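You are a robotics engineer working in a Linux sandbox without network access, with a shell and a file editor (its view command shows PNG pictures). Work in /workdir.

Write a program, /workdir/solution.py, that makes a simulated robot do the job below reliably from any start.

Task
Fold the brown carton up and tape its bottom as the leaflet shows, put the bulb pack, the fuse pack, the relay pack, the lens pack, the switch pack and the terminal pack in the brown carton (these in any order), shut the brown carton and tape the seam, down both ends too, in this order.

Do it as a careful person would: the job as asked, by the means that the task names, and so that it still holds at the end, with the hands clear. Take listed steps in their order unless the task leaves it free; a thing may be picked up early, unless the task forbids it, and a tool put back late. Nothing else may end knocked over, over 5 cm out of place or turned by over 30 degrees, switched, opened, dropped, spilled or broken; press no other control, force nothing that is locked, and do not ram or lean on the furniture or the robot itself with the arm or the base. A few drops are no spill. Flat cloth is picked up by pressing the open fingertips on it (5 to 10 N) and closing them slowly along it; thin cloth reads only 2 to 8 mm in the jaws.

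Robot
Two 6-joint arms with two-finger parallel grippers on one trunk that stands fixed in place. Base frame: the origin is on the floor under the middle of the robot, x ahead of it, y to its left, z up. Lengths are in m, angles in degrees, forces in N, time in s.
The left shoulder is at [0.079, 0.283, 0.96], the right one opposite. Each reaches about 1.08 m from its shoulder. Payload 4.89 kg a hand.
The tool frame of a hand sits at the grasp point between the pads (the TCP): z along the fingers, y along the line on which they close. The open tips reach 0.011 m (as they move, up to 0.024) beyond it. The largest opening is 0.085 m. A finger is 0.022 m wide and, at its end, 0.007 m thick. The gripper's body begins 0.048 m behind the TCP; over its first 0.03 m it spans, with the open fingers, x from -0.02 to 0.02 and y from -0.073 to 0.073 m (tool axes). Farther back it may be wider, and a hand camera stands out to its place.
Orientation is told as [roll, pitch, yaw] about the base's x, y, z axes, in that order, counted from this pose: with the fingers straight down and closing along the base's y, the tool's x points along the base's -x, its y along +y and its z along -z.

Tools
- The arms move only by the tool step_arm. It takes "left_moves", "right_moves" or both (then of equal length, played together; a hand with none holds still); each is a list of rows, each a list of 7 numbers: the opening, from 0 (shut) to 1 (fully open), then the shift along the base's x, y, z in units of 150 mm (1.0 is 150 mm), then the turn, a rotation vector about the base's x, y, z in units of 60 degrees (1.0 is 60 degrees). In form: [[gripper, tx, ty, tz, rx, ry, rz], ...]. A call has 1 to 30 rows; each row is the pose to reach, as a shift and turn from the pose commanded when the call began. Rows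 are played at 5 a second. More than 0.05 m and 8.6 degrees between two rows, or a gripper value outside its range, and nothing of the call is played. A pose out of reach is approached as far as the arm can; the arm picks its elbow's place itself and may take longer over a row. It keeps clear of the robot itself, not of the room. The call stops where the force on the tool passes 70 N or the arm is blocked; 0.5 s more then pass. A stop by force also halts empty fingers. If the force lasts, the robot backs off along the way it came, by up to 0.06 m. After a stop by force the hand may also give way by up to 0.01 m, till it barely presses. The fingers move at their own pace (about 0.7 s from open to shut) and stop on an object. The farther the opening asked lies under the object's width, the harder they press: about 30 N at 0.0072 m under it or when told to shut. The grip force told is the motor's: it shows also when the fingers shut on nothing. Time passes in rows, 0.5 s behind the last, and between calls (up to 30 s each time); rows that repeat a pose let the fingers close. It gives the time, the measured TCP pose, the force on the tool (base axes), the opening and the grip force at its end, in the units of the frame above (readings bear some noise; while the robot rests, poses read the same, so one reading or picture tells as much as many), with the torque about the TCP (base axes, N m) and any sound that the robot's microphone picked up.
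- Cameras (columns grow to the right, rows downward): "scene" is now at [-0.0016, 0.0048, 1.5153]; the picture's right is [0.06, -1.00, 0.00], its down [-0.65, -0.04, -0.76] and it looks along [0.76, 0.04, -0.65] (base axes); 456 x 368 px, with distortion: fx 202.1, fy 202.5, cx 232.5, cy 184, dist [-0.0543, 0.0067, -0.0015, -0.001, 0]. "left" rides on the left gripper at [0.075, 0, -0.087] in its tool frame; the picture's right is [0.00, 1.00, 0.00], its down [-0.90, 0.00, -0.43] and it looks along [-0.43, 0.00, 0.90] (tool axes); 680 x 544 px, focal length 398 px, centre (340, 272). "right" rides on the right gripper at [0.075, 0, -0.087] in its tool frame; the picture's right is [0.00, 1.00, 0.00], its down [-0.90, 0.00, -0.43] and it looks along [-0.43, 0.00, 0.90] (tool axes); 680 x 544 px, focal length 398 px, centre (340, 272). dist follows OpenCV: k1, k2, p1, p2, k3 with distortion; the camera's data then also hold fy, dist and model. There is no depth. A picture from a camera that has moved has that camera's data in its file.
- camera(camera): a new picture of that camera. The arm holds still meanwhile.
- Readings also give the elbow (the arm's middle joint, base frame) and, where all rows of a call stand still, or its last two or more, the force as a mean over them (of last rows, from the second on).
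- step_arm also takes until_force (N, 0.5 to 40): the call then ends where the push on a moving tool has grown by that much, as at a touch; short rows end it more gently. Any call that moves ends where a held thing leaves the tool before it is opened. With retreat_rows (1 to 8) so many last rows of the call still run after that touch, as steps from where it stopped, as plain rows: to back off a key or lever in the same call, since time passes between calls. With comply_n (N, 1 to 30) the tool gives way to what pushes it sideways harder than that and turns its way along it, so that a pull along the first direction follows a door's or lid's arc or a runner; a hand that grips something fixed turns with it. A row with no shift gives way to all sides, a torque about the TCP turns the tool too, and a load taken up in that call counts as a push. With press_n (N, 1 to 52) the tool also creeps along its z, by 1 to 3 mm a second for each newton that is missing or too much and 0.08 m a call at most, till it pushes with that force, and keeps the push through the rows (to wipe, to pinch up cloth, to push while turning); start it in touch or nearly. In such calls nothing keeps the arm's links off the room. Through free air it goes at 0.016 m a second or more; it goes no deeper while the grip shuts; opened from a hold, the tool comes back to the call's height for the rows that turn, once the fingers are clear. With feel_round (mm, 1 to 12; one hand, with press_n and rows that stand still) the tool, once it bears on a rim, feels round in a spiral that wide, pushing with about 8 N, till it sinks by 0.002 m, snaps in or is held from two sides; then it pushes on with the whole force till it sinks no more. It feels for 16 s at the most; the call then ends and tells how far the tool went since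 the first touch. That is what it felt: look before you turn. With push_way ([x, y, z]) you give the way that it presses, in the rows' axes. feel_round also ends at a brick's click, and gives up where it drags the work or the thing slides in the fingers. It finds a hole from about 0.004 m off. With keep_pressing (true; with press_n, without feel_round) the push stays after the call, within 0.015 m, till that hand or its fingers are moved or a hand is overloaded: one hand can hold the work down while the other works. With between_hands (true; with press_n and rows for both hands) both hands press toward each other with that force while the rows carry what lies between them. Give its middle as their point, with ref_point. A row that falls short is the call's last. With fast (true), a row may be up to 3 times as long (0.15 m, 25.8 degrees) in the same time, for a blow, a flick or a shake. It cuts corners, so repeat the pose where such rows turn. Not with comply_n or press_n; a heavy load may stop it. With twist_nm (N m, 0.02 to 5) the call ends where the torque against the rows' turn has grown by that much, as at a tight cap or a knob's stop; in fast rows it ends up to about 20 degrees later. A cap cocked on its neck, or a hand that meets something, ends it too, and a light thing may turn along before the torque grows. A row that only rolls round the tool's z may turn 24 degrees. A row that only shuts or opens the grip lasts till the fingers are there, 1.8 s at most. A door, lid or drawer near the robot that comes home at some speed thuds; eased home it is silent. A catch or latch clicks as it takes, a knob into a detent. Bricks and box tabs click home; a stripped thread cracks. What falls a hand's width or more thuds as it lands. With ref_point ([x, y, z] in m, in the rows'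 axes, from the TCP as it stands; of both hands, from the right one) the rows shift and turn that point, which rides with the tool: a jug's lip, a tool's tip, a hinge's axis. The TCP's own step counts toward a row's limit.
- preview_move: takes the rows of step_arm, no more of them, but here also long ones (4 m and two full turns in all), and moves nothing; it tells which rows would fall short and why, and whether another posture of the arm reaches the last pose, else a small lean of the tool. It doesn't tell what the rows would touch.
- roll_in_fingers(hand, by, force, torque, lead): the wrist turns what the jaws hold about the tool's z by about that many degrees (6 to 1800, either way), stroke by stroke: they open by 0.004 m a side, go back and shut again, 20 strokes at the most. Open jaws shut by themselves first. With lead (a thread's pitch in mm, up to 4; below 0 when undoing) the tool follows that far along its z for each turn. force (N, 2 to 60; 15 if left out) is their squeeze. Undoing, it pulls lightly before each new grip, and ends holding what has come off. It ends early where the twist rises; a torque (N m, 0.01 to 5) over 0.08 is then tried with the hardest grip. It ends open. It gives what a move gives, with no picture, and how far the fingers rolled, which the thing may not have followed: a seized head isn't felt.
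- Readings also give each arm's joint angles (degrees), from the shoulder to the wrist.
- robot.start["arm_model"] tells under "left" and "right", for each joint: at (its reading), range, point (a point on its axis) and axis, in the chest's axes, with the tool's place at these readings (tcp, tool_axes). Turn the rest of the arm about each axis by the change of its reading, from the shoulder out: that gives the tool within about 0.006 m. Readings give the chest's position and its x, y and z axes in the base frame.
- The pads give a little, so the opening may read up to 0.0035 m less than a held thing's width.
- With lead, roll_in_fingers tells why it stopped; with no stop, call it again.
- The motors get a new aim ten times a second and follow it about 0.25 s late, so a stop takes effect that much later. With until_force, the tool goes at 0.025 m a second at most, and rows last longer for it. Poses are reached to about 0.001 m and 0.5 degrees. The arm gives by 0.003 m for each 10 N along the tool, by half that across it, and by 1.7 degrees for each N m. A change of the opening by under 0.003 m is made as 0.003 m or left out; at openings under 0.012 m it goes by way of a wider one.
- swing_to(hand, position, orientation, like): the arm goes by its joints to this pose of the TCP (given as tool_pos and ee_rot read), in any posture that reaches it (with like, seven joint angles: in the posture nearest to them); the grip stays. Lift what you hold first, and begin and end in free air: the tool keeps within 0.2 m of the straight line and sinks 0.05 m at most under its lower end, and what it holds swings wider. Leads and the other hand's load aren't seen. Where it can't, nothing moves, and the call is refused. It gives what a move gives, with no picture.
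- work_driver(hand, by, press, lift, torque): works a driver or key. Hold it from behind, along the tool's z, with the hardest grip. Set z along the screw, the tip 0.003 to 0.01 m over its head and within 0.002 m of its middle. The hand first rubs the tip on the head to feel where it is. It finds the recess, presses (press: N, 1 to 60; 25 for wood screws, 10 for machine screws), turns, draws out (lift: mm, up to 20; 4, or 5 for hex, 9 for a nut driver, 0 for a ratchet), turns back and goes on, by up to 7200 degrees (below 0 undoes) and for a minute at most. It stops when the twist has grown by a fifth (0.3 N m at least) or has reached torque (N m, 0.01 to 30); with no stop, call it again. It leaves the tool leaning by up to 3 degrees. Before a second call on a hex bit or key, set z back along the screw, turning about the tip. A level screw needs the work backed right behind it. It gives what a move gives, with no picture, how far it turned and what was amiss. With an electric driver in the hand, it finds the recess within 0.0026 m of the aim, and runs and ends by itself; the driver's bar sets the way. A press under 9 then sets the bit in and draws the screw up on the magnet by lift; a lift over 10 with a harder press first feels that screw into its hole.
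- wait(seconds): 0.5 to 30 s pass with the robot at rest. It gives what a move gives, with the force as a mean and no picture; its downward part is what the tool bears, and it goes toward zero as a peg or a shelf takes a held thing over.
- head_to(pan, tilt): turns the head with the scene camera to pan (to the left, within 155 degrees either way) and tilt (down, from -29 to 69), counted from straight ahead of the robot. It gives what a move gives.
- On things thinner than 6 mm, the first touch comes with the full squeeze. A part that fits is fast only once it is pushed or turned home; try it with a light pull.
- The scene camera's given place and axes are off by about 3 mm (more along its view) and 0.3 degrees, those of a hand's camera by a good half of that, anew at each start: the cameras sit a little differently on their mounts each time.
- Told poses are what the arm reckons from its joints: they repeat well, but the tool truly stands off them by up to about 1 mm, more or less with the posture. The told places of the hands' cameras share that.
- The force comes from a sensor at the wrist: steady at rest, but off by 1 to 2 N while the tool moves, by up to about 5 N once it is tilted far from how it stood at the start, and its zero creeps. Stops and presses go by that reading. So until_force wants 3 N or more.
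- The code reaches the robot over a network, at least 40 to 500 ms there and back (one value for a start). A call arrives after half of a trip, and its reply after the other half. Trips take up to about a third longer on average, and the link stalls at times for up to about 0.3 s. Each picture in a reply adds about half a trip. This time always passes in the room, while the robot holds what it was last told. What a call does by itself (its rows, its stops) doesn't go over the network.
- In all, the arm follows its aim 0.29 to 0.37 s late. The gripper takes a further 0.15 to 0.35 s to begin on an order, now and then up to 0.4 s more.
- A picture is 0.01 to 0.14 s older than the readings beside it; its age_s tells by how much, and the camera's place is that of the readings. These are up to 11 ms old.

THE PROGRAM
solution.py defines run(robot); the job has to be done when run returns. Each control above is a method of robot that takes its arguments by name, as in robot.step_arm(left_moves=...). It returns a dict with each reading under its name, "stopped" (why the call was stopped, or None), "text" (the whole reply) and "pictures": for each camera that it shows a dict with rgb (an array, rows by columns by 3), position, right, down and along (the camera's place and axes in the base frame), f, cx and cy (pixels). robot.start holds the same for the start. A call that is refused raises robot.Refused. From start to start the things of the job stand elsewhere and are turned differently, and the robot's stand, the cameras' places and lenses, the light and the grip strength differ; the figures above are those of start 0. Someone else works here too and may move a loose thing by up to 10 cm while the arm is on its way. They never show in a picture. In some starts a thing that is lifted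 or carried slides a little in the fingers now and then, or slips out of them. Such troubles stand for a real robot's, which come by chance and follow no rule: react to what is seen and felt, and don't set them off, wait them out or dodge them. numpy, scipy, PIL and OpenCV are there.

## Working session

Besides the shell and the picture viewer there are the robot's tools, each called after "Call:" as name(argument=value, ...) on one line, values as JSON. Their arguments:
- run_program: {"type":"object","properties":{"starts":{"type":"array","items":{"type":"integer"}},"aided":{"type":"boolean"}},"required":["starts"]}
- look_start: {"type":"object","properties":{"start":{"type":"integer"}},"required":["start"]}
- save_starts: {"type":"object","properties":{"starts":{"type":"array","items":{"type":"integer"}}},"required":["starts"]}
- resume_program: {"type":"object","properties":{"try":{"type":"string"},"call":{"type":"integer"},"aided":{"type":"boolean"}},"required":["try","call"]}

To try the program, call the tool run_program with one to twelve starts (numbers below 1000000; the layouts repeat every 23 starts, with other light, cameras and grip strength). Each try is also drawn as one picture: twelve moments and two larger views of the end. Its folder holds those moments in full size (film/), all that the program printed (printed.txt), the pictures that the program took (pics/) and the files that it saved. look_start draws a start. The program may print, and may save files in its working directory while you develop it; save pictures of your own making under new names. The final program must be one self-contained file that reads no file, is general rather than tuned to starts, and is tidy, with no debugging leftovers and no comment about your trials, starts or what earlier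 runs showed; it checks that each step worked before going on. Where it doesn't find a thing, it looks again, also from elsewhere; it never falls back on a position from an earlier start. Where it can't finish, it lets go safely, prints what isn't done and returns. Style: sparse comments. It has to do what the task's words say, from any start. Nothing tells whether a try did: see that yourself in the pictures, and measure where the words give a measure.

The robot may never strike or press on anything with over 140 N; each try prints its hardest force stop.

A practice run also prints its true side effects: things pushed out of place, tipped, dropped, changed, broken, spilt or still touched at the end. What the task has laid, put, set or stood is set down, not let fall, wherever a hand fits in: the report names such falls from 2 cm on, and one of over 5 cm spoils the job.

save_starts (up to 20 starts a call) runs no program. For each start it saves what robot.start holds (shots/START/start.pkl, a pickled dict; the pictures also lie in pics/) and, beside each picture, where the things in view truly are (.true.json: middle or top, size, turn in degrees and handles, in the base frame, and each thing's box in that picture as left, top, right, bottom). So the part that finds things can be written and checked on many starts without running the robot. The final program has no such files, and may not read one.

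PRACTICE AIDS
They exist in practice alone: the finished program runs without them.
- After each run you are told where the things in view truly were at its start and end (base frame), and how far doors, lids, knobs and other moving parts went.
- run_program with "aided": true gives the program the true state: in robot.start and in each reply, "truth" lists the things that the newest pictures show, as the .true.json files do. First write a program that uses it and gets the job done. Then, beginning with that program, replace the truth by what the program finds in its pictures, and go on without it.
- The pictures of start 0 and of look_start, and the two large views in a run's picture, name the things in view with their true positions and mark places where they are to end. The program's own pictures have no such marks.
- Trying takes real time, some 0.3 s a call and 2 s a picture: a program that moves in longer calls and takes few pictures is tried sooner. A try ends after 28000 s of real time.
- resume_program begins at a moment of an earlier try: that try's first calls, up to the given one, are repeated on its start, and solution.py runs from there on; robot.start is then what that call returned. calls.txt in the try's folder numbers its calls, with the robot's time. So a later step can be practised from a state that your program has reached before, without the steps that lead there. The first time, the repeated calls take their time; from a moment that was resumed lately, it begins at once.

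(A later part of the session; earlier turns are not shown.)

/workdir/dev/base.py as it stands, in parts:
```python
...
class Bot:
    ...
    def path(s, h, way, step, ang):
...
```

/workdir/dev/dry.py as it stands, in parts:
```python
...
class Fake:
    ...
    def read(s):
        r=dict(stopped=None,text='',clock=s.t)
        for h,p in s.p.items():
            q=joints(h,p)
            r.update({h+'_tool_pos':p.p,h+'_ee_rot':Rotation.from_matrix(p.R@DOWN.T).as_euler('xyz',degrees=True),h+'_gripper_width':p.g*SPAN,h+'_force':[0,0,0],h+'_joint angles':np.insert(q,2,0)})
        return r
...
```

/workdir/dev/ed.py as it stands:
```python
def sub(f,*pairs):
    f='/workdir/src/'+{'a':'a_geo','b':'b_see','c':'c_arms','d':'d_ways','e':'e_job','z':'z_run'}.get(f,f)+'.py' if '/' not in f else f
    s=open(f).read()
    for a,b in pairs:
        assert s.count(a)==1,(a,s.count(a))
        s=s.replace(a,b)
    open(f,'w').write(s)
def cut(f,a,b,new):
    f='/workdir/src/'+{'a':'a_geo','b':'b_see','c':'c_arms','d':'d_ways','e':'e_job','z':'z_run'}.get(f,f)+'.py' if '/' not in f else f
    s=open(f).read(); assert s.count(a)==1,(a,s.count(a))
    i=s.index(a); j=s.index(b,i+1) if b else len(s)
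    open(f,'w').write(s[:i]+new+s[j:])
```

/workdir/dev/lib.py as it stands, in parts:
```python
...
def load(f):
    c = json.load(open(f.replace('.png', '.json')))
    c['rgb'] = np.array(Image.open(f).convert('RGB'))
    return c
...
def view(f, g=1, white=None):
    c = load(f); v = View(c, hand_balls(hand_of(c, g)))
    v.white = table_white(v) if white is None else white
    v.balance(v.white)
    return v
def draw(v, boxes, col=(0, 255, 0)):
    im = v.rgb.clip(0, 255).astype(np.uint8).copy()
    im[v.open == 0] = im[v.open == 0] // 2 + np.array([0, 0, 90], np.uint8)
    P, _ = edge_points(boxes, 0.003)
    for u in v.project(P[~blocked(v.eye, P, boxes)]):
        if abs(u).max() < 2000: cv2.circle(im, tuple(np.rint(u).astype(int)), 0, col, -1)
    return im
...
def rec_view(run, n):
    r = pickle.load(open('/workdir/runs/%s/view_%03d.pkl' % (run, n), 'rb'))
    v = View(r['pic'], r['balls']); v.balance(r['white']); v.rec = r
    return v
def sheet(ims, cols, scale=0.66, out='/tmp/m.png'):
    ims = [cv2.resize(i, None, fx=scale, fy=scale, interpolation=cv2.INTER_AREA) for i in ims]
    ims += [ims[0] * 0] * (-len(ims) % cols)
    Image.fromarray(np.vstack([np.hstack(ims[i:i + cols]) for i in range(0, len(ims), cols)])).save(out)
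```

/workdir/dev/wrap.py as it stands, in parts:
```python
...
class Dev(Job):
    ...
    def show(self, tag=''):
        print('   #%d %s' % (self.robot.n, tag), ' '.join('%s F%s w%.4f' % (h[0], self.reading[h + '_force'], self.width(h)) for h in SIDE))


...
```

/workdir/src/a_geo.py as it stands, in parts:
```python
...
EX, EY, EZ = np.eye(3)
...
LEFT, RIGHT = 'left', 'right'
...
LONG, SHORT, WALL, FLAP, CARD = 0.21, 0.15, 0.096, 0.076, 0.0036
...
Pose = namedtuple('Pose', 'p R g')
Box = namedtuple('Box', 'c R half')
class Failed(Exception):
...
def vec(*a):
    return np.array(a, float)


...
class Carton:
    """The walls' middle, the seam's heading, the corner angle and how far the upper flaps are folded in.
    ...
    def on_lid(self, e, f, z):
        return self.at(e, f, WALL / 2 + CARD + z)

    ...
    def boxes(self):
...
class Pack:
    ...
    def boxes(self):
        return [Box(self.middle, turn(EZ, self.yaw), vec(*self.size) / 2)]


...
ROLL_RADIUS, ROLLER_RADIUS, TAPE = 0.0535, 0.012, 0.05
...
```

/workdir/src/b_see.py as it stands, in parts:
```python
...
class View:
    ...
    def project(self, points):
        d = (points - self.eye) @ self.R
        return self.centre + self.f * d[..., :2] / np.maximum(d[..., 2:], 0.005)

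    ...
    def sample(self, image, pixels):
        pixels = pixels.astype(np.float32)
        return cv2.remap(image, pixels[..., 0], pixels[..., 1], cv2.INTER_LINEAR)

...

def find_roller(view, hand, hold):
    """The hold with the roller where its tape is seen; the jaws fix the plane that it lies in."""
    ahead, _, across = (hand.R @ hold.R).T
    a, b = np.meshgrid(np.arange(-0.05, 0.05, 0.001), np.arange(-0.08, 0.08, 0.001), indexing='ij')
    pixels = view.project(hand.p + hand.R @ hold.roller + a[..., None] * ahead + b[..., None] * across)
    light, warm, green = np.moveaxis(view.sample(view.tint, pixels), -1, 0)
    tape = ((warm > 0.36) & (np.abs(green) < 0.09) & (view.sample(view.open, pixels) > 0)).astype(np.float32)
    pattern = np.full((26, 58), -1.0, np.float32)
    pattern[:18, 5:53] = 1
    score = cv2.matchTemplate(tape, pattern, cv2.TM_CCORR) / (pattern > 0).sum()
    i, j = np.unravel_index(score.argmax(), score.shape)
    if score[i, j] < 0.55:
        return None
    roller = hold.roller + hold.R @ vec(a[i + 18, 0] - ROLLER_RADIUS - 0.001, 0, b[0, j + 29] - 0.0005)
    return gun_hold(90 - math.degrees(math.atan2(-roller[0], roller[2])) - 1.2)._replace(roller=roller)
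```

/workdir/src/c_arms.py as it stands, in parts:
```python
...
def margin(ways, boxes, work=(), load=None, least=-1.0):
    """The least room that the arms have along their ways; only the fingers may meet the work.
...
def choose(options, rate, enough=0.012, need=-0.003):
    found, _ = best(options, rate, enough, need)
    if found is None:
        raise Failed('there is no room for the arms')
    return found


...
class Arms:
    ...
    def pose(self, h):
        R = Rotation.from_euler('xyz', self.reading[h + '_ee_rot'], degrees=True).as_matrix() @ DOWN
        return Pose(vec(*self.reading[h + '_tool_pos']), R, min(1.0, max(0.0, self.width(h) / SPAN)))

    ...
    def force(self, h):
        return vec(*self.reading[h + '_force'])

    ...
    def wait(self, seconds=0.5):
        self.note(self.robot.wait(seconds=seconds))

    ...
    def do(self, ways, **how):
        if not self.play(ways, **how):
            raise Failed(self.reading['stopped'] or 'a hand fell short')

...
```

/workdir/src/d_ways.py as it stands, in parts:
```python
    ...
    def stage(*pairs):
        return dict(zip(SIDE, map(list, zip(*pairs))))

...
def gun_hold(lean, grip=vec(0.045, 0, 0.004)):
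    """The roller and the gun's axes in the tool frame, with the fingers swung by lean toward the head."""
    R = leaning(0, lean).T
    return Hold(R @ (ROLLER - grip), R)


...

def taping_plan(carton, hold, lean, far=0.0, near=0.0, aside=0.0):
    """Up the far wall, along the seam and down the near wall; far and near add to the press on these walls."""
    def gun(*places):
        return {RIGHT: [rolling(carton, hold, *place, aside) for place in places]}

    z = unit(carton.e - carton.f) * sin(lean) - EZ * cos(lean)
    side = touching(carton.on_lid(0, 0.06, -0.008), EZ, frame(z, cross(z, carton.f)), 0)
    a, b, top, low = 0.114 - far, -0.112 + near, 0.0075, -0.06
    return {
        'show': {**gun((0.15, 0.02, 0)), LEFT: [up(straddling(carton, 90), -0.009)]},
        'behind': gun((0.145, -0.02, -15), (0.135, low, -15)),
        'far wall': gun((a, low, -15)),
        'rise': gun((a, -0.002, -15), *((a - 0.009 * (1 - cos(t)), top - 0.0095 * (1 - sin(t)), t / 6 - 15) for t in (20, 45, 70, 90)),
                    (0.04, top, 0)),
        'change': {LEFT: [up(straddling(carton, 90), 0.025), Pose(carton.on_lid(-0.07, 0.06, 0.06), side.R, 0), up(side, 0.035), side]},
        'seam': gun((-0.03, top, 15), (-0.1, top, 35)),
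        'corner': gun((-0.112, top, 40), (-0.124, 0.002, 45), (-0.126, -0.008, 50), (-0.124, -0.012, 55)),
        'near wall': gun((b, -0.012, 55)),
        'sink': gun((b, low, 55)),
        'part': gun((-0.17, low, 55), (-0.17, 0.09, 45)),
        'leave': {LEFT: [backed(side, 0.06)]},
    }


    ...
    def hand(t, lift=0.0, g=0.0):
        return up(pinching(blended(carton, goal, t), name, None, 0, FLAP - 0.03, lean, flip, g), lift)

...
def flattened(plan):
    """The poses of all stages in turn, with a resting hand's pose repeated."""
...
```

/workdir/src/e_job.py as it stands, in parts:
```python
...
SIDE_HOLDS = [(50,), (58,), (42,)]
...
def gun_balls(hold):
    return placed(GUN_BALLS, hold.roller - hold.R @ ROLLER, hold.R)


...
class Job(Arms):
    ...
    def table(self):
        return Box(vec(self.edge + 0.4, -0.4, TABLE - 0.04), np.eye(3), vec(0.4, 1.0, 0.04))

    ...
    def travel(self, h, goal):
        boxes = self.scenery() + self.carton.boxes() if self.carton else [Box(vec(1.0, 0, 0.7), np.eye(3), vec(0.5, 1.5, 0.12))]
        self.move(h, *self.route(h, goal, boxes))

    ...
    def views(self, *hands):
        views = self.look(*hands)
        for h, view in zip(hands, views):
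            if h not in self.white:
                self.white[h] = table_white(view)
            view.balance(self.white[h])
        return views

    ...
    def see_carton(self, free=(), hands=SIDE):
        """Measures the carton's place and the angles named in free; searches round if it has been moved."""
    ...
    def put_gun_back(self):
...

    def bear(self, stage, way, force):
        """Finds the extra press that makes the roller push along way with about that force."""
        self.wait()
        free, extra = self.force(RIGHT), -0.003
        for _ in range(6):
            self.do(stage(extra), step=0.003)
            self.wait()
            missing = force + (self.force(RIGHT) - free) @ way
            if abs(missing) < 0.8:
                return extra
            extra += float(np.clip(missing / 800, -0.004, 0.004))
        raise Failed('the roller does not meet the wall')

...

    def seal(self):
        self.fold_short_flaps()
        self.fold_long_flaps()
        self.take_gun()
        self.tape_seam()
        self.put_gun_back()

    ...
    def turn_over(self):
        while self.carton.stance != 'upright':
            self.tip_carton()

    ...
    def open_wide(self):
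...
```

Call:
resume_program(try="035_start0", call=53, aided=true)

```text
start 0: the program ran to its end; ended at 329 s after 86 calls; force stops 0; side effects: post tray was pushed out of place; post gun is still touched; post carton back bottom is still touched; post carton front bottom is still touched; picture: runs/036_start0/film.png
truly, at the start (base frame, m): brown carton middle [0.843, -0.094, 0.722], turned -97.0 degrees; bulb pack middle [0.807, 0.234, 0.742], turned -99.0 degrees; brown carton inside top [0.802, -0.089, 0.798], turned -97.0 degrees; fuse pack middle [0.79, 0.15, 0.742], turned -104.0 degrees; relay pack middle [0.885, 0.219, 0.742], turned -100.0 degrees; lens pack middle [0.869, 0.135, 0.742], turned -97.0 degrees; switch pack middle [0.964, 0.204, 0.742], turned -103.0 degrees; terminal pack middle [0.947, 0.12, 0.742], turned -101.0 degrees; brown carton back bottom flap middle [0.74, -0.232, 0.731], turned to 0.0 degrees (shut 90.0, open 0.0); brown carton right bottom flap middle [0.74, -0.263, 0.724], turned to -0.0 degrees (shut 90.0, open 0.0); brown carton front bottom flap middle [0.758, -0.083, 0.722], turned to 0.0 degrees (shut 90.0, open 0.0); brown carton left bottom flap middle [0.765, -0.054, 0.728], turned to 0.0 degrees (shut 90.0, open 0.0); brown carton back wall middle [0.826, -0.242, 0.731], turned to 178.0 degrees (shut 90.0, open 0.0); green packing tray middle [0.877, 0.177, 0.726], turned -101.0 degrees; brown carton left wall middle [0.847, -0.064, 0.728], turned to 2.0 degrees (shut 90.0, open 0.0); brown carton back top flap middle [0.911, -0.253, 0.731], turned to 0.0 degrees (shut 90.0, open 0.0)
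truly, at the end (base frame, m): brown carton middle [0.732, 0.011, 0.844], turned -76.0 degrees; bulb pack middle [0.865, 0.293, 0.742], turned -116.0 degrees; fuse pack middle [0.825, 0.216, 0.742], turned -121.0 degrees; relay pack middle [0.936, 0.256, 0.742], turned -117.0 degrees; lens pack middle [0.896, 0.179, 0.742], turned -114.0 degrees; switch pack middle [1.006, 0.218, 0.742], turned -120.0 degrees; brown carton right bottom flap middle [0.825, -0.04, 0.889], turned to 89.1 degrees (shut 90.0, open 0.0); brown carton right wall middle [0.833, -0.078, 0.844], turned to 87.4 degrees (shut 90.0, open 0.0); red tape gun middle [0.658, -0.015, 0.989], turned -53.0 degrees; brown carton back bottom flap middle [0.848, 0.032, 0.906], turned to 68.8 degrees (shut 90.0, open 0.0); brown carton front bottom flap middle [0.759, 0.018, 0.919], turned to 45.8 degrees (shut 90.0, open 0.0); brown carton back wall middle [0.883, 0.041, 0.844], turned to 92.6 degrees (shut 90.0, open 0.0); brown carton left bottom flap middle [0.79, 0.092, 0.889], turned to 88.6 degrees (shut 90.0, open 0.0); brown carton front top flap middle [0.733, 0.011, 0.758], turned to 0.5 degrees (shut 90.0, open 0.0); brown carton left wall middle [0.783, 0.13, 0.844], turned to 87.4 degrees (shut 90.0, open 0.0); brown carton left top flap middle [0.783, 0.129, 0.762], turned to 1.7 degrees (shut 90.0, open 0.0)
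truly, parts that move: brown carton back bottom flap turns from 90 (shut) to 0 (open) degrees: 0 at the start, 0 to 88.6 on the way, 68.8 at the end; brown carton right bottom flap turns from 90 (shut) to 0 (open) degrees: -0 at the start, -0.8 to 94.7 on the way, 89.1 at the end; brown carton front bottom flap turns from 90 (shut) to 0 (open) degrees: 0 at the start, 0 to 90 on the way, 45.8 at the end; brown carton left bottom flap turns from 90 (shut) to 0 (open) degrees: 0 at the start, -0.2 to 94.1 on the way, 88.6 at the end; brown carton back wall turns from 90 (shut) to 0 (open) degrees: 178 at the start, 45 to 178 on the way, 92.6 at the end; brown carton left wall turns from 90 (shut) to 0 (open) degrees: 2 at the start, 2 to 135 on the way, 87.4 at the end; brown carton back top flap turns from 90 (shut) to 0 (open) degrees: 0 at the start, 0 to 1.1 on the way, 1.1 at the end; brown carton right wall turns from 90 (shut) to 0 (open) degrees: 32.3 at the start, 30.4 to 135 on the way, 87.4 at the end
== #53 t129 fold_short_flaps inv(0.7873 -0.1397 -47.5 c90 n0 f1 r0 l1)
   #59 stays q0.83
   #66 see inv(0.7754 -0.1263 -47.4 c90 n50 f64 r-0 l2) q0.74 err e-0.8 f1.2 yaw0.6 bbf=-0 fbf=1 lbf=55 ltf=-0 lw=90 rbf=66
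   #72 stays q0.60
   #80 see inv(0.7748 -0.1253 -47.4 c90 n59 f64 r-0 l2) q0.71 err e-1.1 f1.4 yaw-0.4 bbf=-0 fbf=1 lbf=59 ltf=-0 lw=90 rbf=66
== #80 t200 fold_long_flaps inv(0.7748 -0.1253 -47.4 c90 n59 f64 r-0 l2)
   #85 stays q0.83
   #99 see inv(0.7770 -0.1230 -45.6 c90 n90 f90 r90 l90) q0.77 err e-1.7 f0.9 yaw-0.6 bbf=87 fbf=90 lbf=90 ltf=-0 lw=89 rbf=90
== #99 t247 take_gun inv(0.7770 -0.1230 -45.6 c90 n90 f90 r90 l90)
   gun Gun(x=0.7929950298405046, y=-0.4395895451691019, yaw=0.513522377224444) 0.8004122376441956
   gun (Gun(x=0.7945372265677504, y=-0.438813603670811, yaw=-0.08808621615872322), 0.7905479669570923)
== #109 t268 tape_seam inv(0.7770 -0.1230 -45.6 c90 n90 f90 r90 l90)
   #121 stopped in row 9 (left hand): the held thing left the tool; the commanded pose is now the measured one
   #122 stopped in row 7 (left hand): the held thing left the tool; the commanded pose is now the measured one
   #139 failed l F[-0.4, 0.3, 1.4] w0.0000 r F[-2.5, -1.5, -8.8] w0.0221
    ~~~~~~~~~~~~~~^^
  File "solution.py", line 1659, in method
    return getattr(Job, name)(self, *a, **k)
           ~~~~~~~~~~~~~~~~~~^^^^^^^^^^^^^^^
  File "solution.py", line 1459, in tape_seam
    near = self.bear(lambda extra: plan(near=extra)['near wall'], carton.e, 5)
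  File "solution.py", line 1439, in bear
    raise Failed('the roller does not meet the wall')
<run_path>.Failed: the roller does not meet the wall

== #139 t329 end inv(0.7770 -0.1230 -45.6 c90 n90 f90 r90 l90)
```

View /workdir/runs/036_start0/film.png

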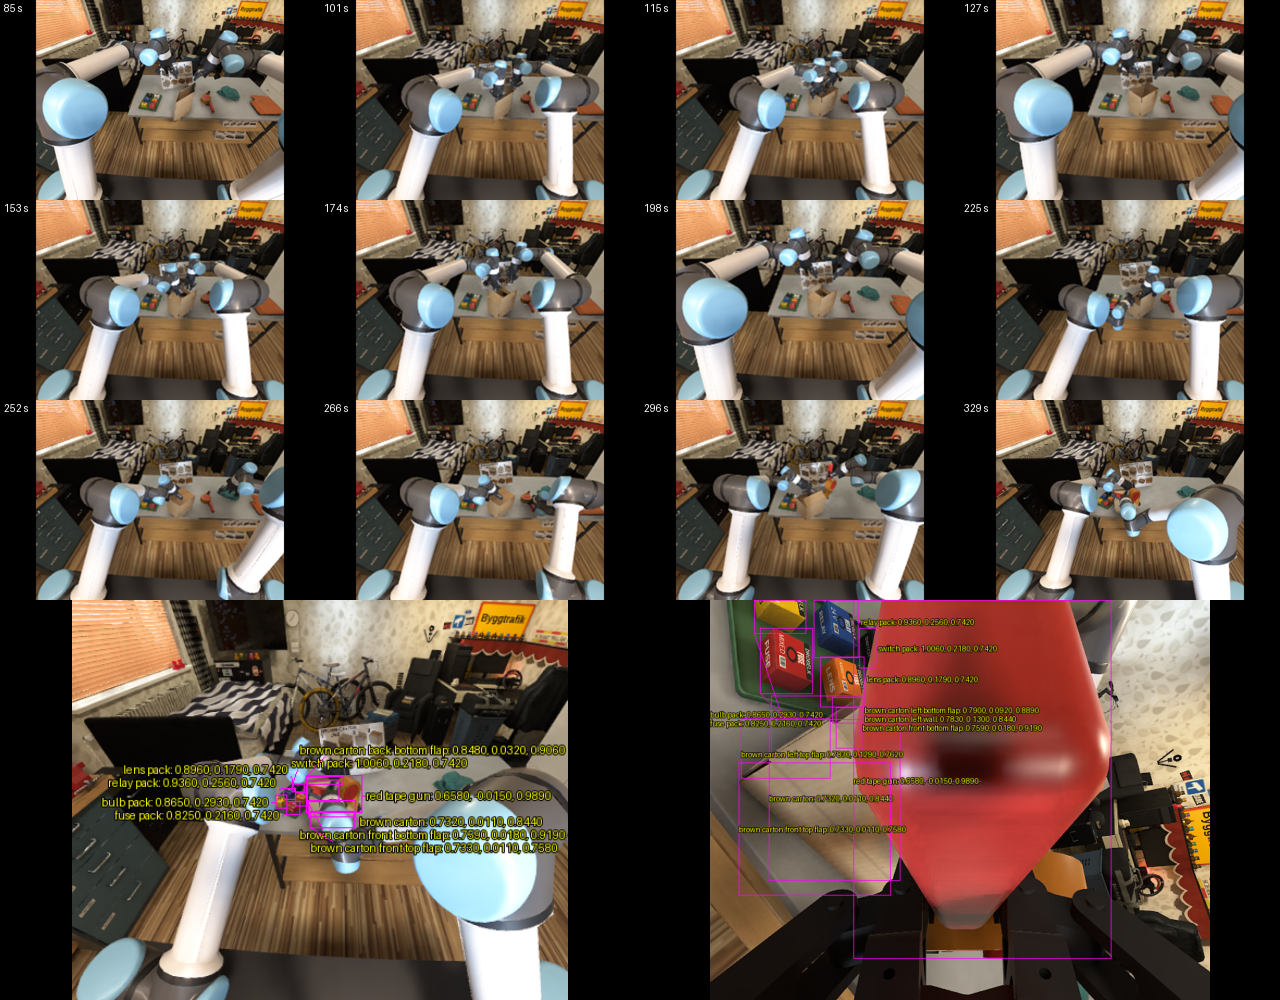

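```bash
cd /workdir; sed -n 109,140p runs/036_start0/calls.txt | tr '\n' ';'; cat > /tmp/a.py <<'EOF'
exec(open('/workdir/dev/lib.py').read())
import os
n=[k for k in range(110,116) if os.path.exists('/workdir/runs/036_start0/view_%03d.pkl'%k)][0]
v=rec_view('036_start0',n); hand=Pose(**v.rec['pose']['right']); h0=gun_hold(41); h=find_roller(v,hand,h0); print(n,h0,h)
im=draw(v,[Box(hand.p+hand.R@h.roller,hand.R@h.R,vec(.012,.012,.025))])
sheet([im],1,1)
EOF
python3 /tmp/a.py; cat dev/e28.py | head -80
```

```text
109 267.5 s step_arm;110 272.2 s step_arm;111 273.4 s wait;112 273.5 s camera;113 275.9 s step_arm;114 277.1 s wait;115 279.1 s step_arm;116 280.2 s wait;117 281.2 s step_arm;118 282.3 s wait;119 289.1 s step_arm;120 292.1 s step_arm;121 294.4 s step_arm;122 296.4 s step_arm;123 297.7 s step_arm;124 304.7 s step_arm;125 307.9 s step_arm;126 313.8 s step_arm;127 315.0 s wait;128 316.3 s step_arm;129 317.5 s wait;130 318.6 s step_arm;131 319.8 s wait;132 321.0 s step_arm;133 322.1 s wait;134 323.4 s step_arm;135 324.6 s wait;136 325.7 s step_arm;137 326.9 s wait;138 328.1 s step_arm;139 329.2 s wait;112 Hold(roller=array([-0.1404, -0.032 ,  0.1273]), R=array([[-0.7547,  0.    , -0.6561],
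       [ 0.    ,  1.    ,  0.    ],
       [ 0.6561,  0.    , -0.7547]])) Hold(roller=array([-0.1217, -0.032 ,  0.1184]), R=array([[-0.7313,  0.    , -0.6821],
       [ 0.    ,  1.    ,  0.    ],
       [ 0.6821,  0.    , -0.7313]]))

def run(robot):
    b = Bot(robot)
    b.grip['right'] = 0; b.grip['left'] = 1
    b.go('left', (b.cmd['left'][0] + vec(-0.03, 0.05, 0.15),), (vec(0.68, 0.1, 1.05), rpy(0, -20, -30)))
    o = vec(0.789, -0.44, 0.749)
    grip = gun_grip(41.3, 0.043, 0.002)
    p, R = o + grip[0], grip[1]
    b.go('right', (p + EZ * 0.3 - EX * 0.05, R), (p + EZ * 0.06, R)); fm(b, 'right', 'over')
    print(things(b, 'scene').get('red tape gun'))
    for dz in (0.04, 0.03, 0.02, 0.01, 0.005, 0.002, 0):
        b.go('right', (p + EZ * dz,), step=0.005); fm(b, 'right', 'dz %.3f' % dz)
    b.go('right', (None, None, 0.6), (None,), (None,), (p - R[:, 2] * 0.1,), (p + vec(-0.15, 0, 0.3),))
    print(things(b, 'right').get('red tape gun'))
    C = vec(0.7865, -0.132, 0.8956)
    for pitch in (0, 25, 50):
        R = rpy(0, pitch - 90, 0)
        cam = R @ vec(0.075, 0, -0.087)
        b.go('right', (C - cam + EZ * 0.12, R, 0.5), (C - cam + EZ * 0.05, R, 0.5))
        if pitch == 0:
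            z = -EY
            b.go('left', (C + vec(-0.02, 0.16, 0.09), frame(unit(-EY - EZ * 0.5), EX), 1)); b.look('left')
        b.go('right', (C - cam - EZ * 0.01,), step=0.005, until_force=4); fm(b, 'right', 'touch')
        print('pitch', pitch, 'lens over top', (b.pose('right')[0] + cam - C)[2], 'tcp', (b.pose('right')[0] - C)[2])
        b.look('left')
        b.go('right', (C - cam + EZ * 0.1,))
```

View /tmp/m.png

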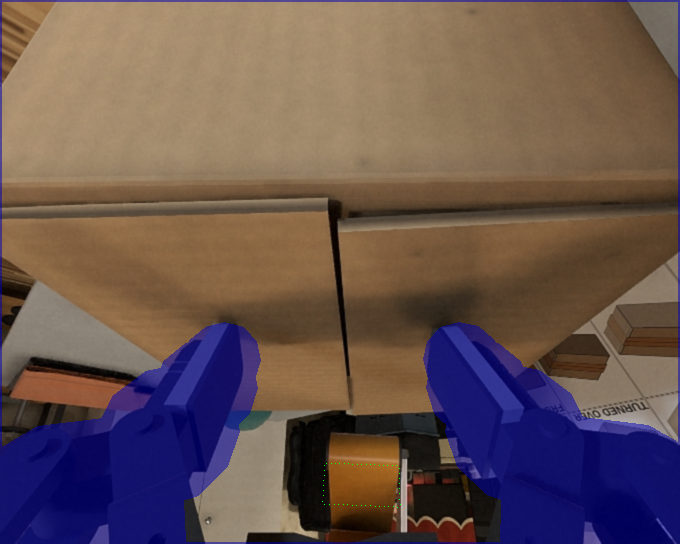

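```bash
cd /workdir; cat > /tmp/a.py <<'EOF'
exec(open('/workdir/dev/lib.py').read())
ims=[]
for run,n,x in (('036_start0',112,362),('035_start0',95,335)):
    v=rec_view(run,n)
    print(' '.join('%d:%.2f/%.2f/%.2f'%(y,*v.tint[y,x]) for y in range(424,520,8)))
    ims.append(cv2.resize(v.rgb[384:544,260:460].astype(np.uint8),None,fx=3,fy=3,interpolation=cv2.INTER_CUBIC))
sheet(ims,2,1)
EOF
python3 /tmp/a.py
```

```text
424:0.23/-0.03/-0.01 432:0.20/0.02/0.01 440:0.45/0.35/0.01 448:0.62/0.38/0.02 456:0.77/0.29/0.00 464:0.73/0.38/0.02 472:0.70/0.40/0.01 480:0.66/0.42/0.01 488:0.58/0.43/0.01 496:0.53/0.44/0.01 504:0.47/0.44/0.01 512:0.31/0.46/0.02
424:0.06/0.07/-0.01 432:0.09/0.07/-0.00 440:0.11/0.03/0.00 448:0.41/0.35/0.01 456:0.62/0.38/0.01 464:0.73/0.35/-0.00 472:0.81/0.34/0.00 480:0.71/0.42/0.01 488:0.66/0.44/0.01 496:0.60/0.45/0.00 504:0.59/0.43/0.00 512:0.53/0.45/-0.00
```

View /tmp/m.png

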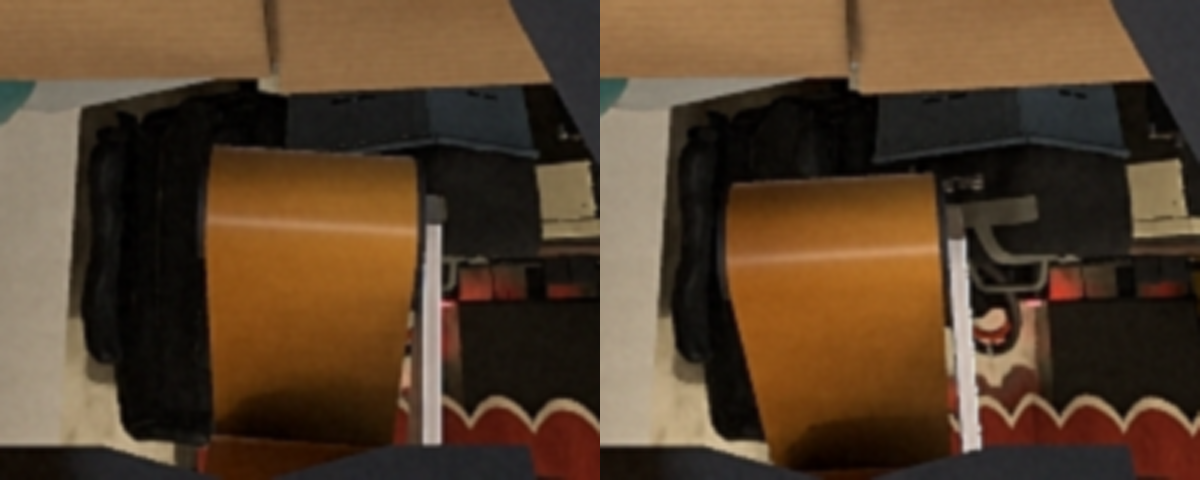

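```bash
cd /workdir; python3 - <<'EOF'
exec(open('/workdir/dev/ed.py').read())
cut('b','\ndef find_roller(',None,'''def find_roller(view, empty, hand, hold):
    """The hold with the roller where its tape has come into the picture; the jaws fix the plane that it lies in."""
    ahead, _, across = (hand.R @ hold.R).T
    a, b = np.meshgrid(np.arange(-0.05, 0.04, 0.001), np.arange(-0.08, 0.08, 0.001), indexing='ij')
    pixels = view.project(hand.p + hand.R @ hold.roller + a[..., None] * ahead + b[..., None] * across)
    tint = view.sample(view.tint, pixels)
    new = np.linalg.norm(tint - empty.sample(empty.tint, pixels), axis=2) > 0.07
    tape = (new & (tint[..., 1] > 0.2) & (np.abs(tint[..., 2]) < 0.09) & (view.sample(view.open, pixels) > 0)).astype(np.float32)
    pattern = np.full((26, 58), -1.0, np.float32)
    pattern[:18, 5:53] = 1
    score = cv2.matchTemplate(tape, pattern, cv2.TM_CCORR) / (pattern > 0).sum()
    i, j = np.unravel_index(score.argmax(), score.shape)
    if score[i, j] < 0.6:
        return None
    roller = hold.roller + hold.R @ vec(a[i + 18, 0] - ROLLER_RADIUS - 0.001, 0, b[0, j + 29] - 0.0005)
    return gun_hold(90 - math.degrees(math.atan2(-roller[0], roller[2])) - 1.2)._replace(roller=roller)
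''')
sub('d',("def taping_plan(carton, hold, lean, far=0.0, near=0.0, aside=0.0):","def taping_plan(carton, hold, lean, far=0.0, lid=0.0, near=0.0, aside=0.0):"),
("far and near add to the press on these walls","far, lid and near add to the press there"),
("-0.112 + near, 0.0075, -0.06","-0.112 + near, 0.0075 - lid, -0.06"),
("""for t in (20, 45, 70, 90)),
                    (0.04, top, 0)),
""","""for t in (20, 45, 70, 90))),
        'lid': gun((0.095, top, 0)),
        'first third': gun((0.04, top, 0)),
"""),
("gun((-0.112, top, 40), (-0.124, 0.002, 45), (-0.126, -0.008, 50), (-0.124, -0.012, 55))","gun((-0.112, top, 40), (-0.124, top - 0.0055, 45), (-0.126, top - 0.0155, 50), (-0.124, top - 0.0195, 55))"),
("'near wall': gun((b, -0.012, 55))","'near wall': gun((b, top - 0.0195, 55))"))
cut('e','    def bear(','    def seal','''    def bear(self, stage, way, force, free, extra):
        """Finds the extra press that makes the roller push along way with about that force."""
        for _ in range(7):
            self.do(stage(extra), step=0.003)
            self.wait()
            missing = force + (self.force(RIGHT) - free) @ way
            self.show('bear %.4f %.1f' % (extra, missing))
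            if abs(missing) < 0.2 * force:
                return extra
            extra += float(np.clip(missing / 1200, -0.004, 0.004))
        raise Failed('the roller does not meet the carton')

    def free_force(self):
        self.wait()
        return self.force(RIGHT)

    def tape_seam(self):
        carton = self.carton
        lean, = choose(SIDE_HOLDS, lambda o, least: margin(flattened(taping_plan(carton, self.hold, *o)), [self.table()], least=least))

        def plan(**press):
            return taping_plan(carton, self.hold, lean, **press)

        empty, = self.views(LEFT)
        self.travel(RIGHT, plan()['show'][RIGHT][0])
        hold = find_roller(*self.views(LEFT), empty, self.pose(RIGHT), self.hold)
        print('   hold', hold and (hold.roller, np.linalg.norm(hold.roller), np.degrees(np.arccos(-hold.R[0, 0]))))
        if not hold:
            raise Failed('the roller of the tape gun was not seen')
        self.hold, self.load[RIGHT] = hold, gun_balls(hold)
        hanging = self.free_force()
        self.do(plan()['behind'], step=0.02)
        far = self.bear(lambda extra: plan(far=extra)['far wall'], -carton.e, 5, self.free_force(), -0.003)
        self.do(plan(far=far)['rise'], step=0.005)
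        lid = self.bear(lambda extra: plan(lid=extra)['lid'], -EZ, 8, hanging, 0.0)
        self.do(plan(lid=lid)['first third'], step=0.005)
        self.do(plan()['change'])
        self.do(plan(lid=lid)['seam'], step=0.006)
        self.show('seam')
        self.do(plan(lid=lid)['corner'], step=0.004)
        near = self.bear(lambda extra: plan(lid=lid, near=extra)['near wall'], carton.e, 5, self.free_force(), -0.003)
        self.do(plan(near=near)['sink'], step=0.004)
        self.show('sunk')
        self.do(plan()['part'], step=0.008)
        self.do(plan()['leave'])

''')
EOF
cat > /tmp/s1.py <<'EOF'
def script(job):
    job.tape_seam()
    print(job.heard)
    job.put_gun_back()
    job.see_carton(('left','right'))
    job.turn_over()
    job.open_wide()
EOF
dev/build /tmp/s1.py 036_start0/state_109.pkl
```

```text
1696 lines
```

Call:
resume_program(try="036_start0", call=109, aided=true)

```text
start 0: the program ran to its end; ended at 588 s after 141 calls; force stops 0; side effects: none; picture: runs/037_start0/film.png
truly, at the start (base frame, m): brown carton middle [0.843, -0.094, 0.722], turned -97.0 degrees; bulb pack middle [0.807, 0.234, 0.742], turned -99.0 degrees; brown carton inside top [0.802, -0.089, 0.798], turned -97.0 degrees; fuse pack middle [0.79, 0.15, 0.742], turned -104.0 degrees; relay pack middle [0.885, 0.219, 0.742], turned -100.0 degrees; lens pack middle [0.869, 0.135, 0.742], turned -97.0 degrees; switch pack middle [0.964, 0.204, 0.742], turned -103.0 degrees; terminal pack middle [0.947, 0.12, 0.742], turned -101.0 degrees; brown carton back bottom flap middle [0.74, -0.232, 0.731], turned to 0.0 degrees (shut 90.0, open 0.0); brown carton right bottom flap middle [0.74, -0.263, 0.724], turned to -0.0 degrees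 (shut 90.0, open 0.0); brown carton front bottom flap middle [0.758, -0.083, 0.722], turned to 0.0 degrees (shut 90.0, open 0.0); brown carton left bottom flap middle [0.765, -0.054, 0.728], turned to 0.0 degrees (shut 90.0, open 0.0); brown carton back wall middle [0.826, -0.242, 0.731], turned to 178.0 degrees (shut 90.0, open 0.0); green packing tray middle [0.877, 0.177, 0.726], turned -101.0 degrees; brown carton left wall middle [0.847, -0.064, 0.728], turned to 2.0 degrees (shut 90.0, open 0.0); brown carton back top flap middle [0.911, -0.253, 0.731], turned to 0.0 degrees (shut 90.0, open 0.0)
truly, at the end (base frame, m): brown carton middle [0.84, -0.085, 0.77], turned -51.0 degrees; bulb pack middle [0.807, 0.234, 0.742], turned -99.0 degrees; brown carton inside top [0.781, -0.133, 0.728], turned -51.0 degrees; fuse pack middle [0.79, 0.15, 0.742], turned -104.0 degrees; relay pack middle [0.885, 0.219, 0.742], turned -100.0 degrees; lens pack middle [0.869, 0.135, 0.742], turned -97.0 degrees; switch pack middle [0.964, 0.204, 0.742], turned -103.0 degrees; terminal pack middle [0.947, 0.12, 0.742], turned -101.0 degrees; brown carton left top flap middle [0.714, -0.052, 0.852], turned to -0.5 degrees (shut 90.0, open 0.0); brown carton back top flap middle [0.706, -0.2, 0.848], turned to -37.8 degrees (shut 90.0, open 0.0); brown carton front top flap middle [0.858, -0.07, 0.849], turned to -36.4 degrees (shut 90.0, open 0.0); brown carton right top flap middle [0.85, -0.218, 0.852], turned to -1.3 degrees (shut 90.0, open 0.0); brown carton left wall middle [0.714, -0.052, 0.77], turned to 88.3 degrees (shut 90.0, open 0.0); brown carton back wall middle [0.724, -0.185, 0.77], turned to 91.7 degrees (shut 90.0, open 0.0); brown carton right wall middle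 [0.849, -0.218, 0.77], turned to 88.3 degrees (shut 90.0, open 0.0); brown carton left bottom flap middle [0.739, -0.081, 0.725], turned to 89.8 degrees (shut 90.0, open 0.0)
truly, parts that move: brown carton back bottom flap turns from 90 (shut) to 0 (open) degrees: 0 at the start, 0 to 90.3 on the way, 90.1 at the end; brown carton right bottom flap turns from 90 (shut) to 0 (open) degrees: -0 at the start, -0 to 93.8 on the way, 89.8 at the end; brown carton front bottom flap turns from 90 (shut) to 0 (open) degrees: 0 at the start, 0 to 90.3 on the way, 90.1 at the end; brown carton left bottom flap turns from 90 (shut) to 0 (open) degrees: 0 at the start, -0.2 to 94.1 on the way, 89.8 at the end; brown carton back wall turns from 90 (shut) to 0 (open) degrees: 178 at the start, 89.9 to 178 on the way, 91.7 at the end; brown carton left wall turns from 90 (shut) to 0 (open) degrees: 2 at the start, 2 to 90.1 on the way, 88.3 at the end; brown carton back top flap turns from 90 (shut) to 0 (open) degrees: 0 at the start, -39 to 1.7 on the way, -37.8 at the end; brown carton right wall turns from 90 (shut) to 0 (open) degrees: 90.1 at the start, 88.2 to 90.1 on the way, 88.3 at the end
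== #109 t268 tape_seam inv(0.7770 -0.1230 -45.6 c90 n90 f90 r90 l90)
   hold (array([-0.1347, -0.032 ,  0.1323]), np.float64(0.1915424234993387), np.float64(43.291171429354755))
   #119 bear -0.0030 0.8 l F[1.8, 0.9, 10.4] w0.0694 r F[1.7, -3.4, -6.7] w0.0221
   #122 bear 0.0000 0.0 l F[1.9, -0.2, 9.1] w0.0691 r F[-0.6, -1.4, -0.2] w0.0221
   #124 stopped in row 3 (left hand): the held thing left the tool; the commanded pose is now the measured one
   #127 seam l F[0.1, 0.5, 4.8] w0.0000 r F[-1.9, -1.2, -2.9] w0.0221
   #131 bear -0.0030 1.7 l F[1.6, -0.6, 4.5] w0.0000 r F[-4.4, 1.0, -8.5] w0.0221
   #133 bear -0.0015 1.6 l F[2.1, -1.1, 4.9] w0.0000 r F[-4.7, 0.9, -8.5] w0.0221
   #135 bear -0.0002 0.7 l F[2.8, -1.3, 4.7] w0.0000 r F[-5.4, 1.5, -8.5] w0.0221
   #136 sunk l F[2.5, -1.7, 4.6] w0.0000 r F[-4.3, 1.1, -8.1] w0.0221
['rip, rip, rip', 'rip, rip', 'rip, rip, rip, rip, rip', 'rip, rip', 'rip', 'rip', 'snap']
== #138 t335 put_gun_back inv(0.7770 -0.1230 -45.6 c90 n90 f90 r90 l90)
   #150 see inv(0.7822 -0.1164 -42.8 c90 n90 f90 r87 l83) q0.74 err e-2.1 f0.9 yaw0.2 bbf=90 fbf=90 lbf=90 ltf=-0 lw=88 rbf=90
== #150 t364 tip_carton inv(0.7822 -0.1164 -42.8 c90 n90 f90 r87 l83)
   #157 stays q0.90
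   #181 see sid(0.7761 -0.1424 -87.3 c90 n0 f0 r0 l0) q0.76 err e4.2 f-3.1 yaw0.7 fbf=90 ftf=1 lbf=90 ltf=-0 lw=88 rbf=90 rtf=-1
== #181 t432 tip_carton sid(0.7761 -0.1424 -87.3 c90 n0 f0 r0 l0)
   #188 stays q0.61
   #204 stopped in row 3 (left hand): the held thing left the tool; the commanded pose is now the measured one
   #212 see upr(0.7784 -0.1418 -86.8 c90 n0 f0 r0 l0) q0.67 err e5.3 f-0.1 yaw1.2 btf=1 ftf=1 lbf=90 ltf=-0 lw=88 rtf=-1
== #212 t498 open_wide upr(0.7784 -0.1418 -86.8 c90 n0 f0 r0 l0)
== #212 t498 shift_carton upr(0.7784 -0.1418 -86.8 c90 n0 f0 r0 l0)
   #216 stays q0.55
   #226 see upr(0.7811 -0.1379 -47.5 c90 n-0 f2 r0 l2) q0.74 err e5.6 f-0.2 yaw0.5 btf=-0 ftf=1 lbf=90 ltf=-0 lw=88 rtf=-1
   #231 stays q0.64
   #238 see upr(0.7833 -0.1364 -49.9 c90 n-1 f1 r-31 l-26) q0.69 err e6.5 f0.4 yaw0.1 btf=-30 ftf=-27 lbf=90 ltf=-0 lw=88 rtf=-1
   #243 stays q0.57
   #250 see upr(0.7828 -0.1360 -50.2 c90 n-1 f1 r-39 l-36) q0.67 err e5.9 f0.2 yaw0.8 btf=-38 ftf=-36 lbf=90 ltf=-0 lw=88 rtf=-1
== #250 t587 end upr(0.7828 -0.1360 -50.2 c90 n-1 f1 r-39 l-36)
```

```bash
cd /workdir; ls runs/037_start0/view* | tr '\n' ' ' | sed 's/runs.037_start0.//g'; cat > /tmp/a.py <<'EOF'
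exec(open('/workdir/dev/lib.py').read())
ims=[]
for f in (150,181,250):
    F=pickle.load(open('/workdir/runs/037_start0/fit_%03d.pkl'%f,'rb')); c=Carton(**F['out'])
    for n in F['views']: ims.append(draw(rec_view('037_start0',n),c.boxes()))
sheet([ims[i] for i in (0,2,4,1,3,5)],3,0.64)
EOF
python3 /tmp/a.py
```

```text
view_111.pkl view_114.pkl view_149.pkl view_150.pkl view_156.pkl view_157.pkl view_180.pkl view_181.pkl view_187.pkl view_188.pkl view_211.pkl view_212.pkl view_216.pkl view_225.pkl view_226.pkl view_230.pkl view_231.pkl view_237.pkl view_238.pkl view_242.pkl view_243.pkl view_249.pkl view_250.pkl 
```

View /tmp/m.png

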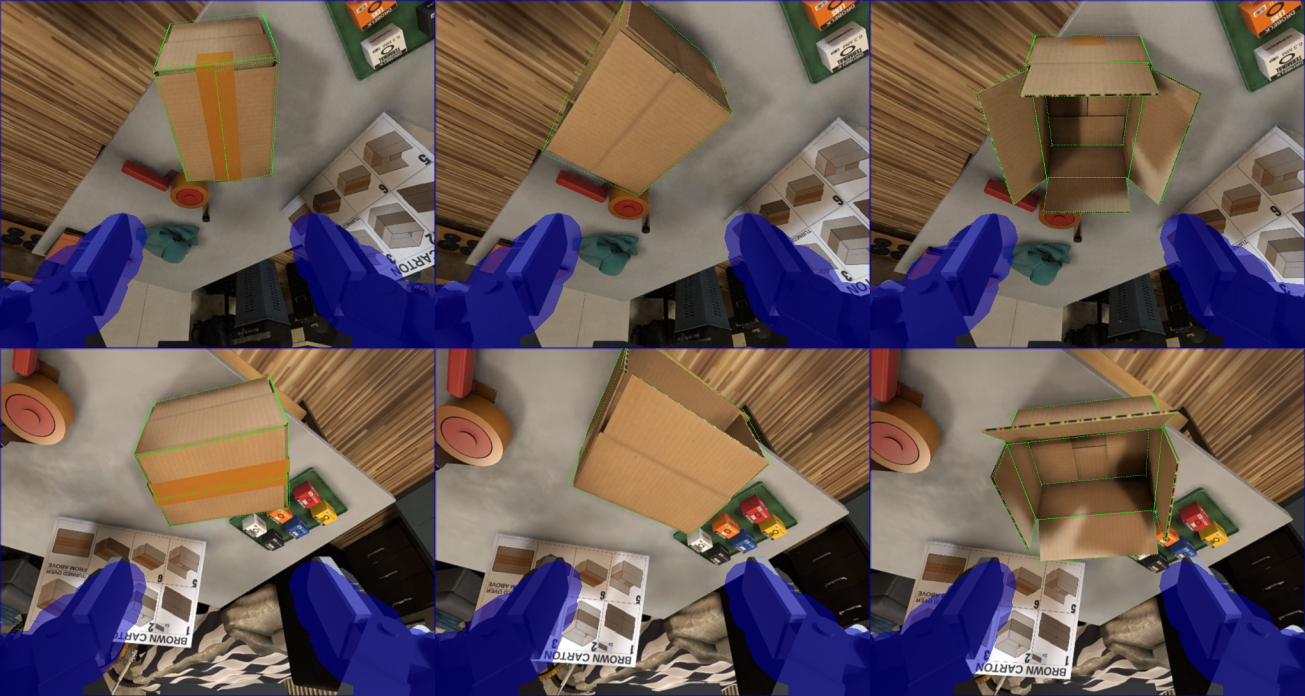

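```bash
cd /workdir; cat > /tmp/a.py <<'EOF'
exec(open('/workdir/dev/lib.py').read())
v=rec_view('037_start0',150); im=v.rgb[255:470,60:340].astype(np.uint8)[::-1,::-1]
v2=rec_view('035_start0',42); 
im=cv2.resize(im,None,fx=3,fy=3,interpolation=cv2.INTER_CUBIC)
F=pickle.load(open('/workdir/runs/037_start0/fit_150.pkl','rb')); c=Carton(**F['out'])
out=[]
for n in (149,156,157):
    v=rec_view('037_start0',n); k=1 if n==157 else -1
    a,b=np.meshgrid(np.arange(0,0.1,0.0005),np.arange(-0.08,0.08,0.0005),indexing='ij')
    P=c.on_lid(k*(LONG/2+CARD),0,0)-a[...,None]*EZ+b[...,None]*c.f
    w=v.sample(v.rgb,v.project(P)).astype(np.uint8); w[::20,150:170]=0
    out.append(w)
    t=v.sample(v.tint,v.project(P)); print(n,t[40,160],t[40,40],t[170,160])
o=np.vstack(out); o=np.pad(o,((0,im.shape[0]-o.shape[0]),(0,0),(0,0)))
Image.fromarray(np.hstack([im,o])).save('/tmp/m.png')
EOF
python3 /tmp/a.py; ls runs/003_start0/pics runs/004_start0/pics | head -30
```

```text
149 [0.8413 0.3365 0.0292] [1.081  0.0924 0.0034] [1.03   0.082  0.0045]
156 [0.8533 0.3263 0.0268] [1.0665 0.0926 0.0063] [0.9674 0.0896 0.0037]
157 [ 0.5147  0.3192 -0.0046] [0.3846 0.2045 0.0028] [0.591  0.1952 0.006 ]
runs/003_start0/pics:
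000_left.json
000_left.png
000_right.json
000_right.png
000_scene.json
000_scene.png
003_right.json
003_right.png
005_right.json
005_right.png
008_right.json
008_right.png
011_right.json
011_right.png

runs/004_start0/pics:
000_left.json
000_left.png
000_right.json
000_right.png
000_scene.json
000_scene.png
002_right.json
002_right.png
004_right.json
004_right.png
007_right.json
007_right.png
009_right.json
```

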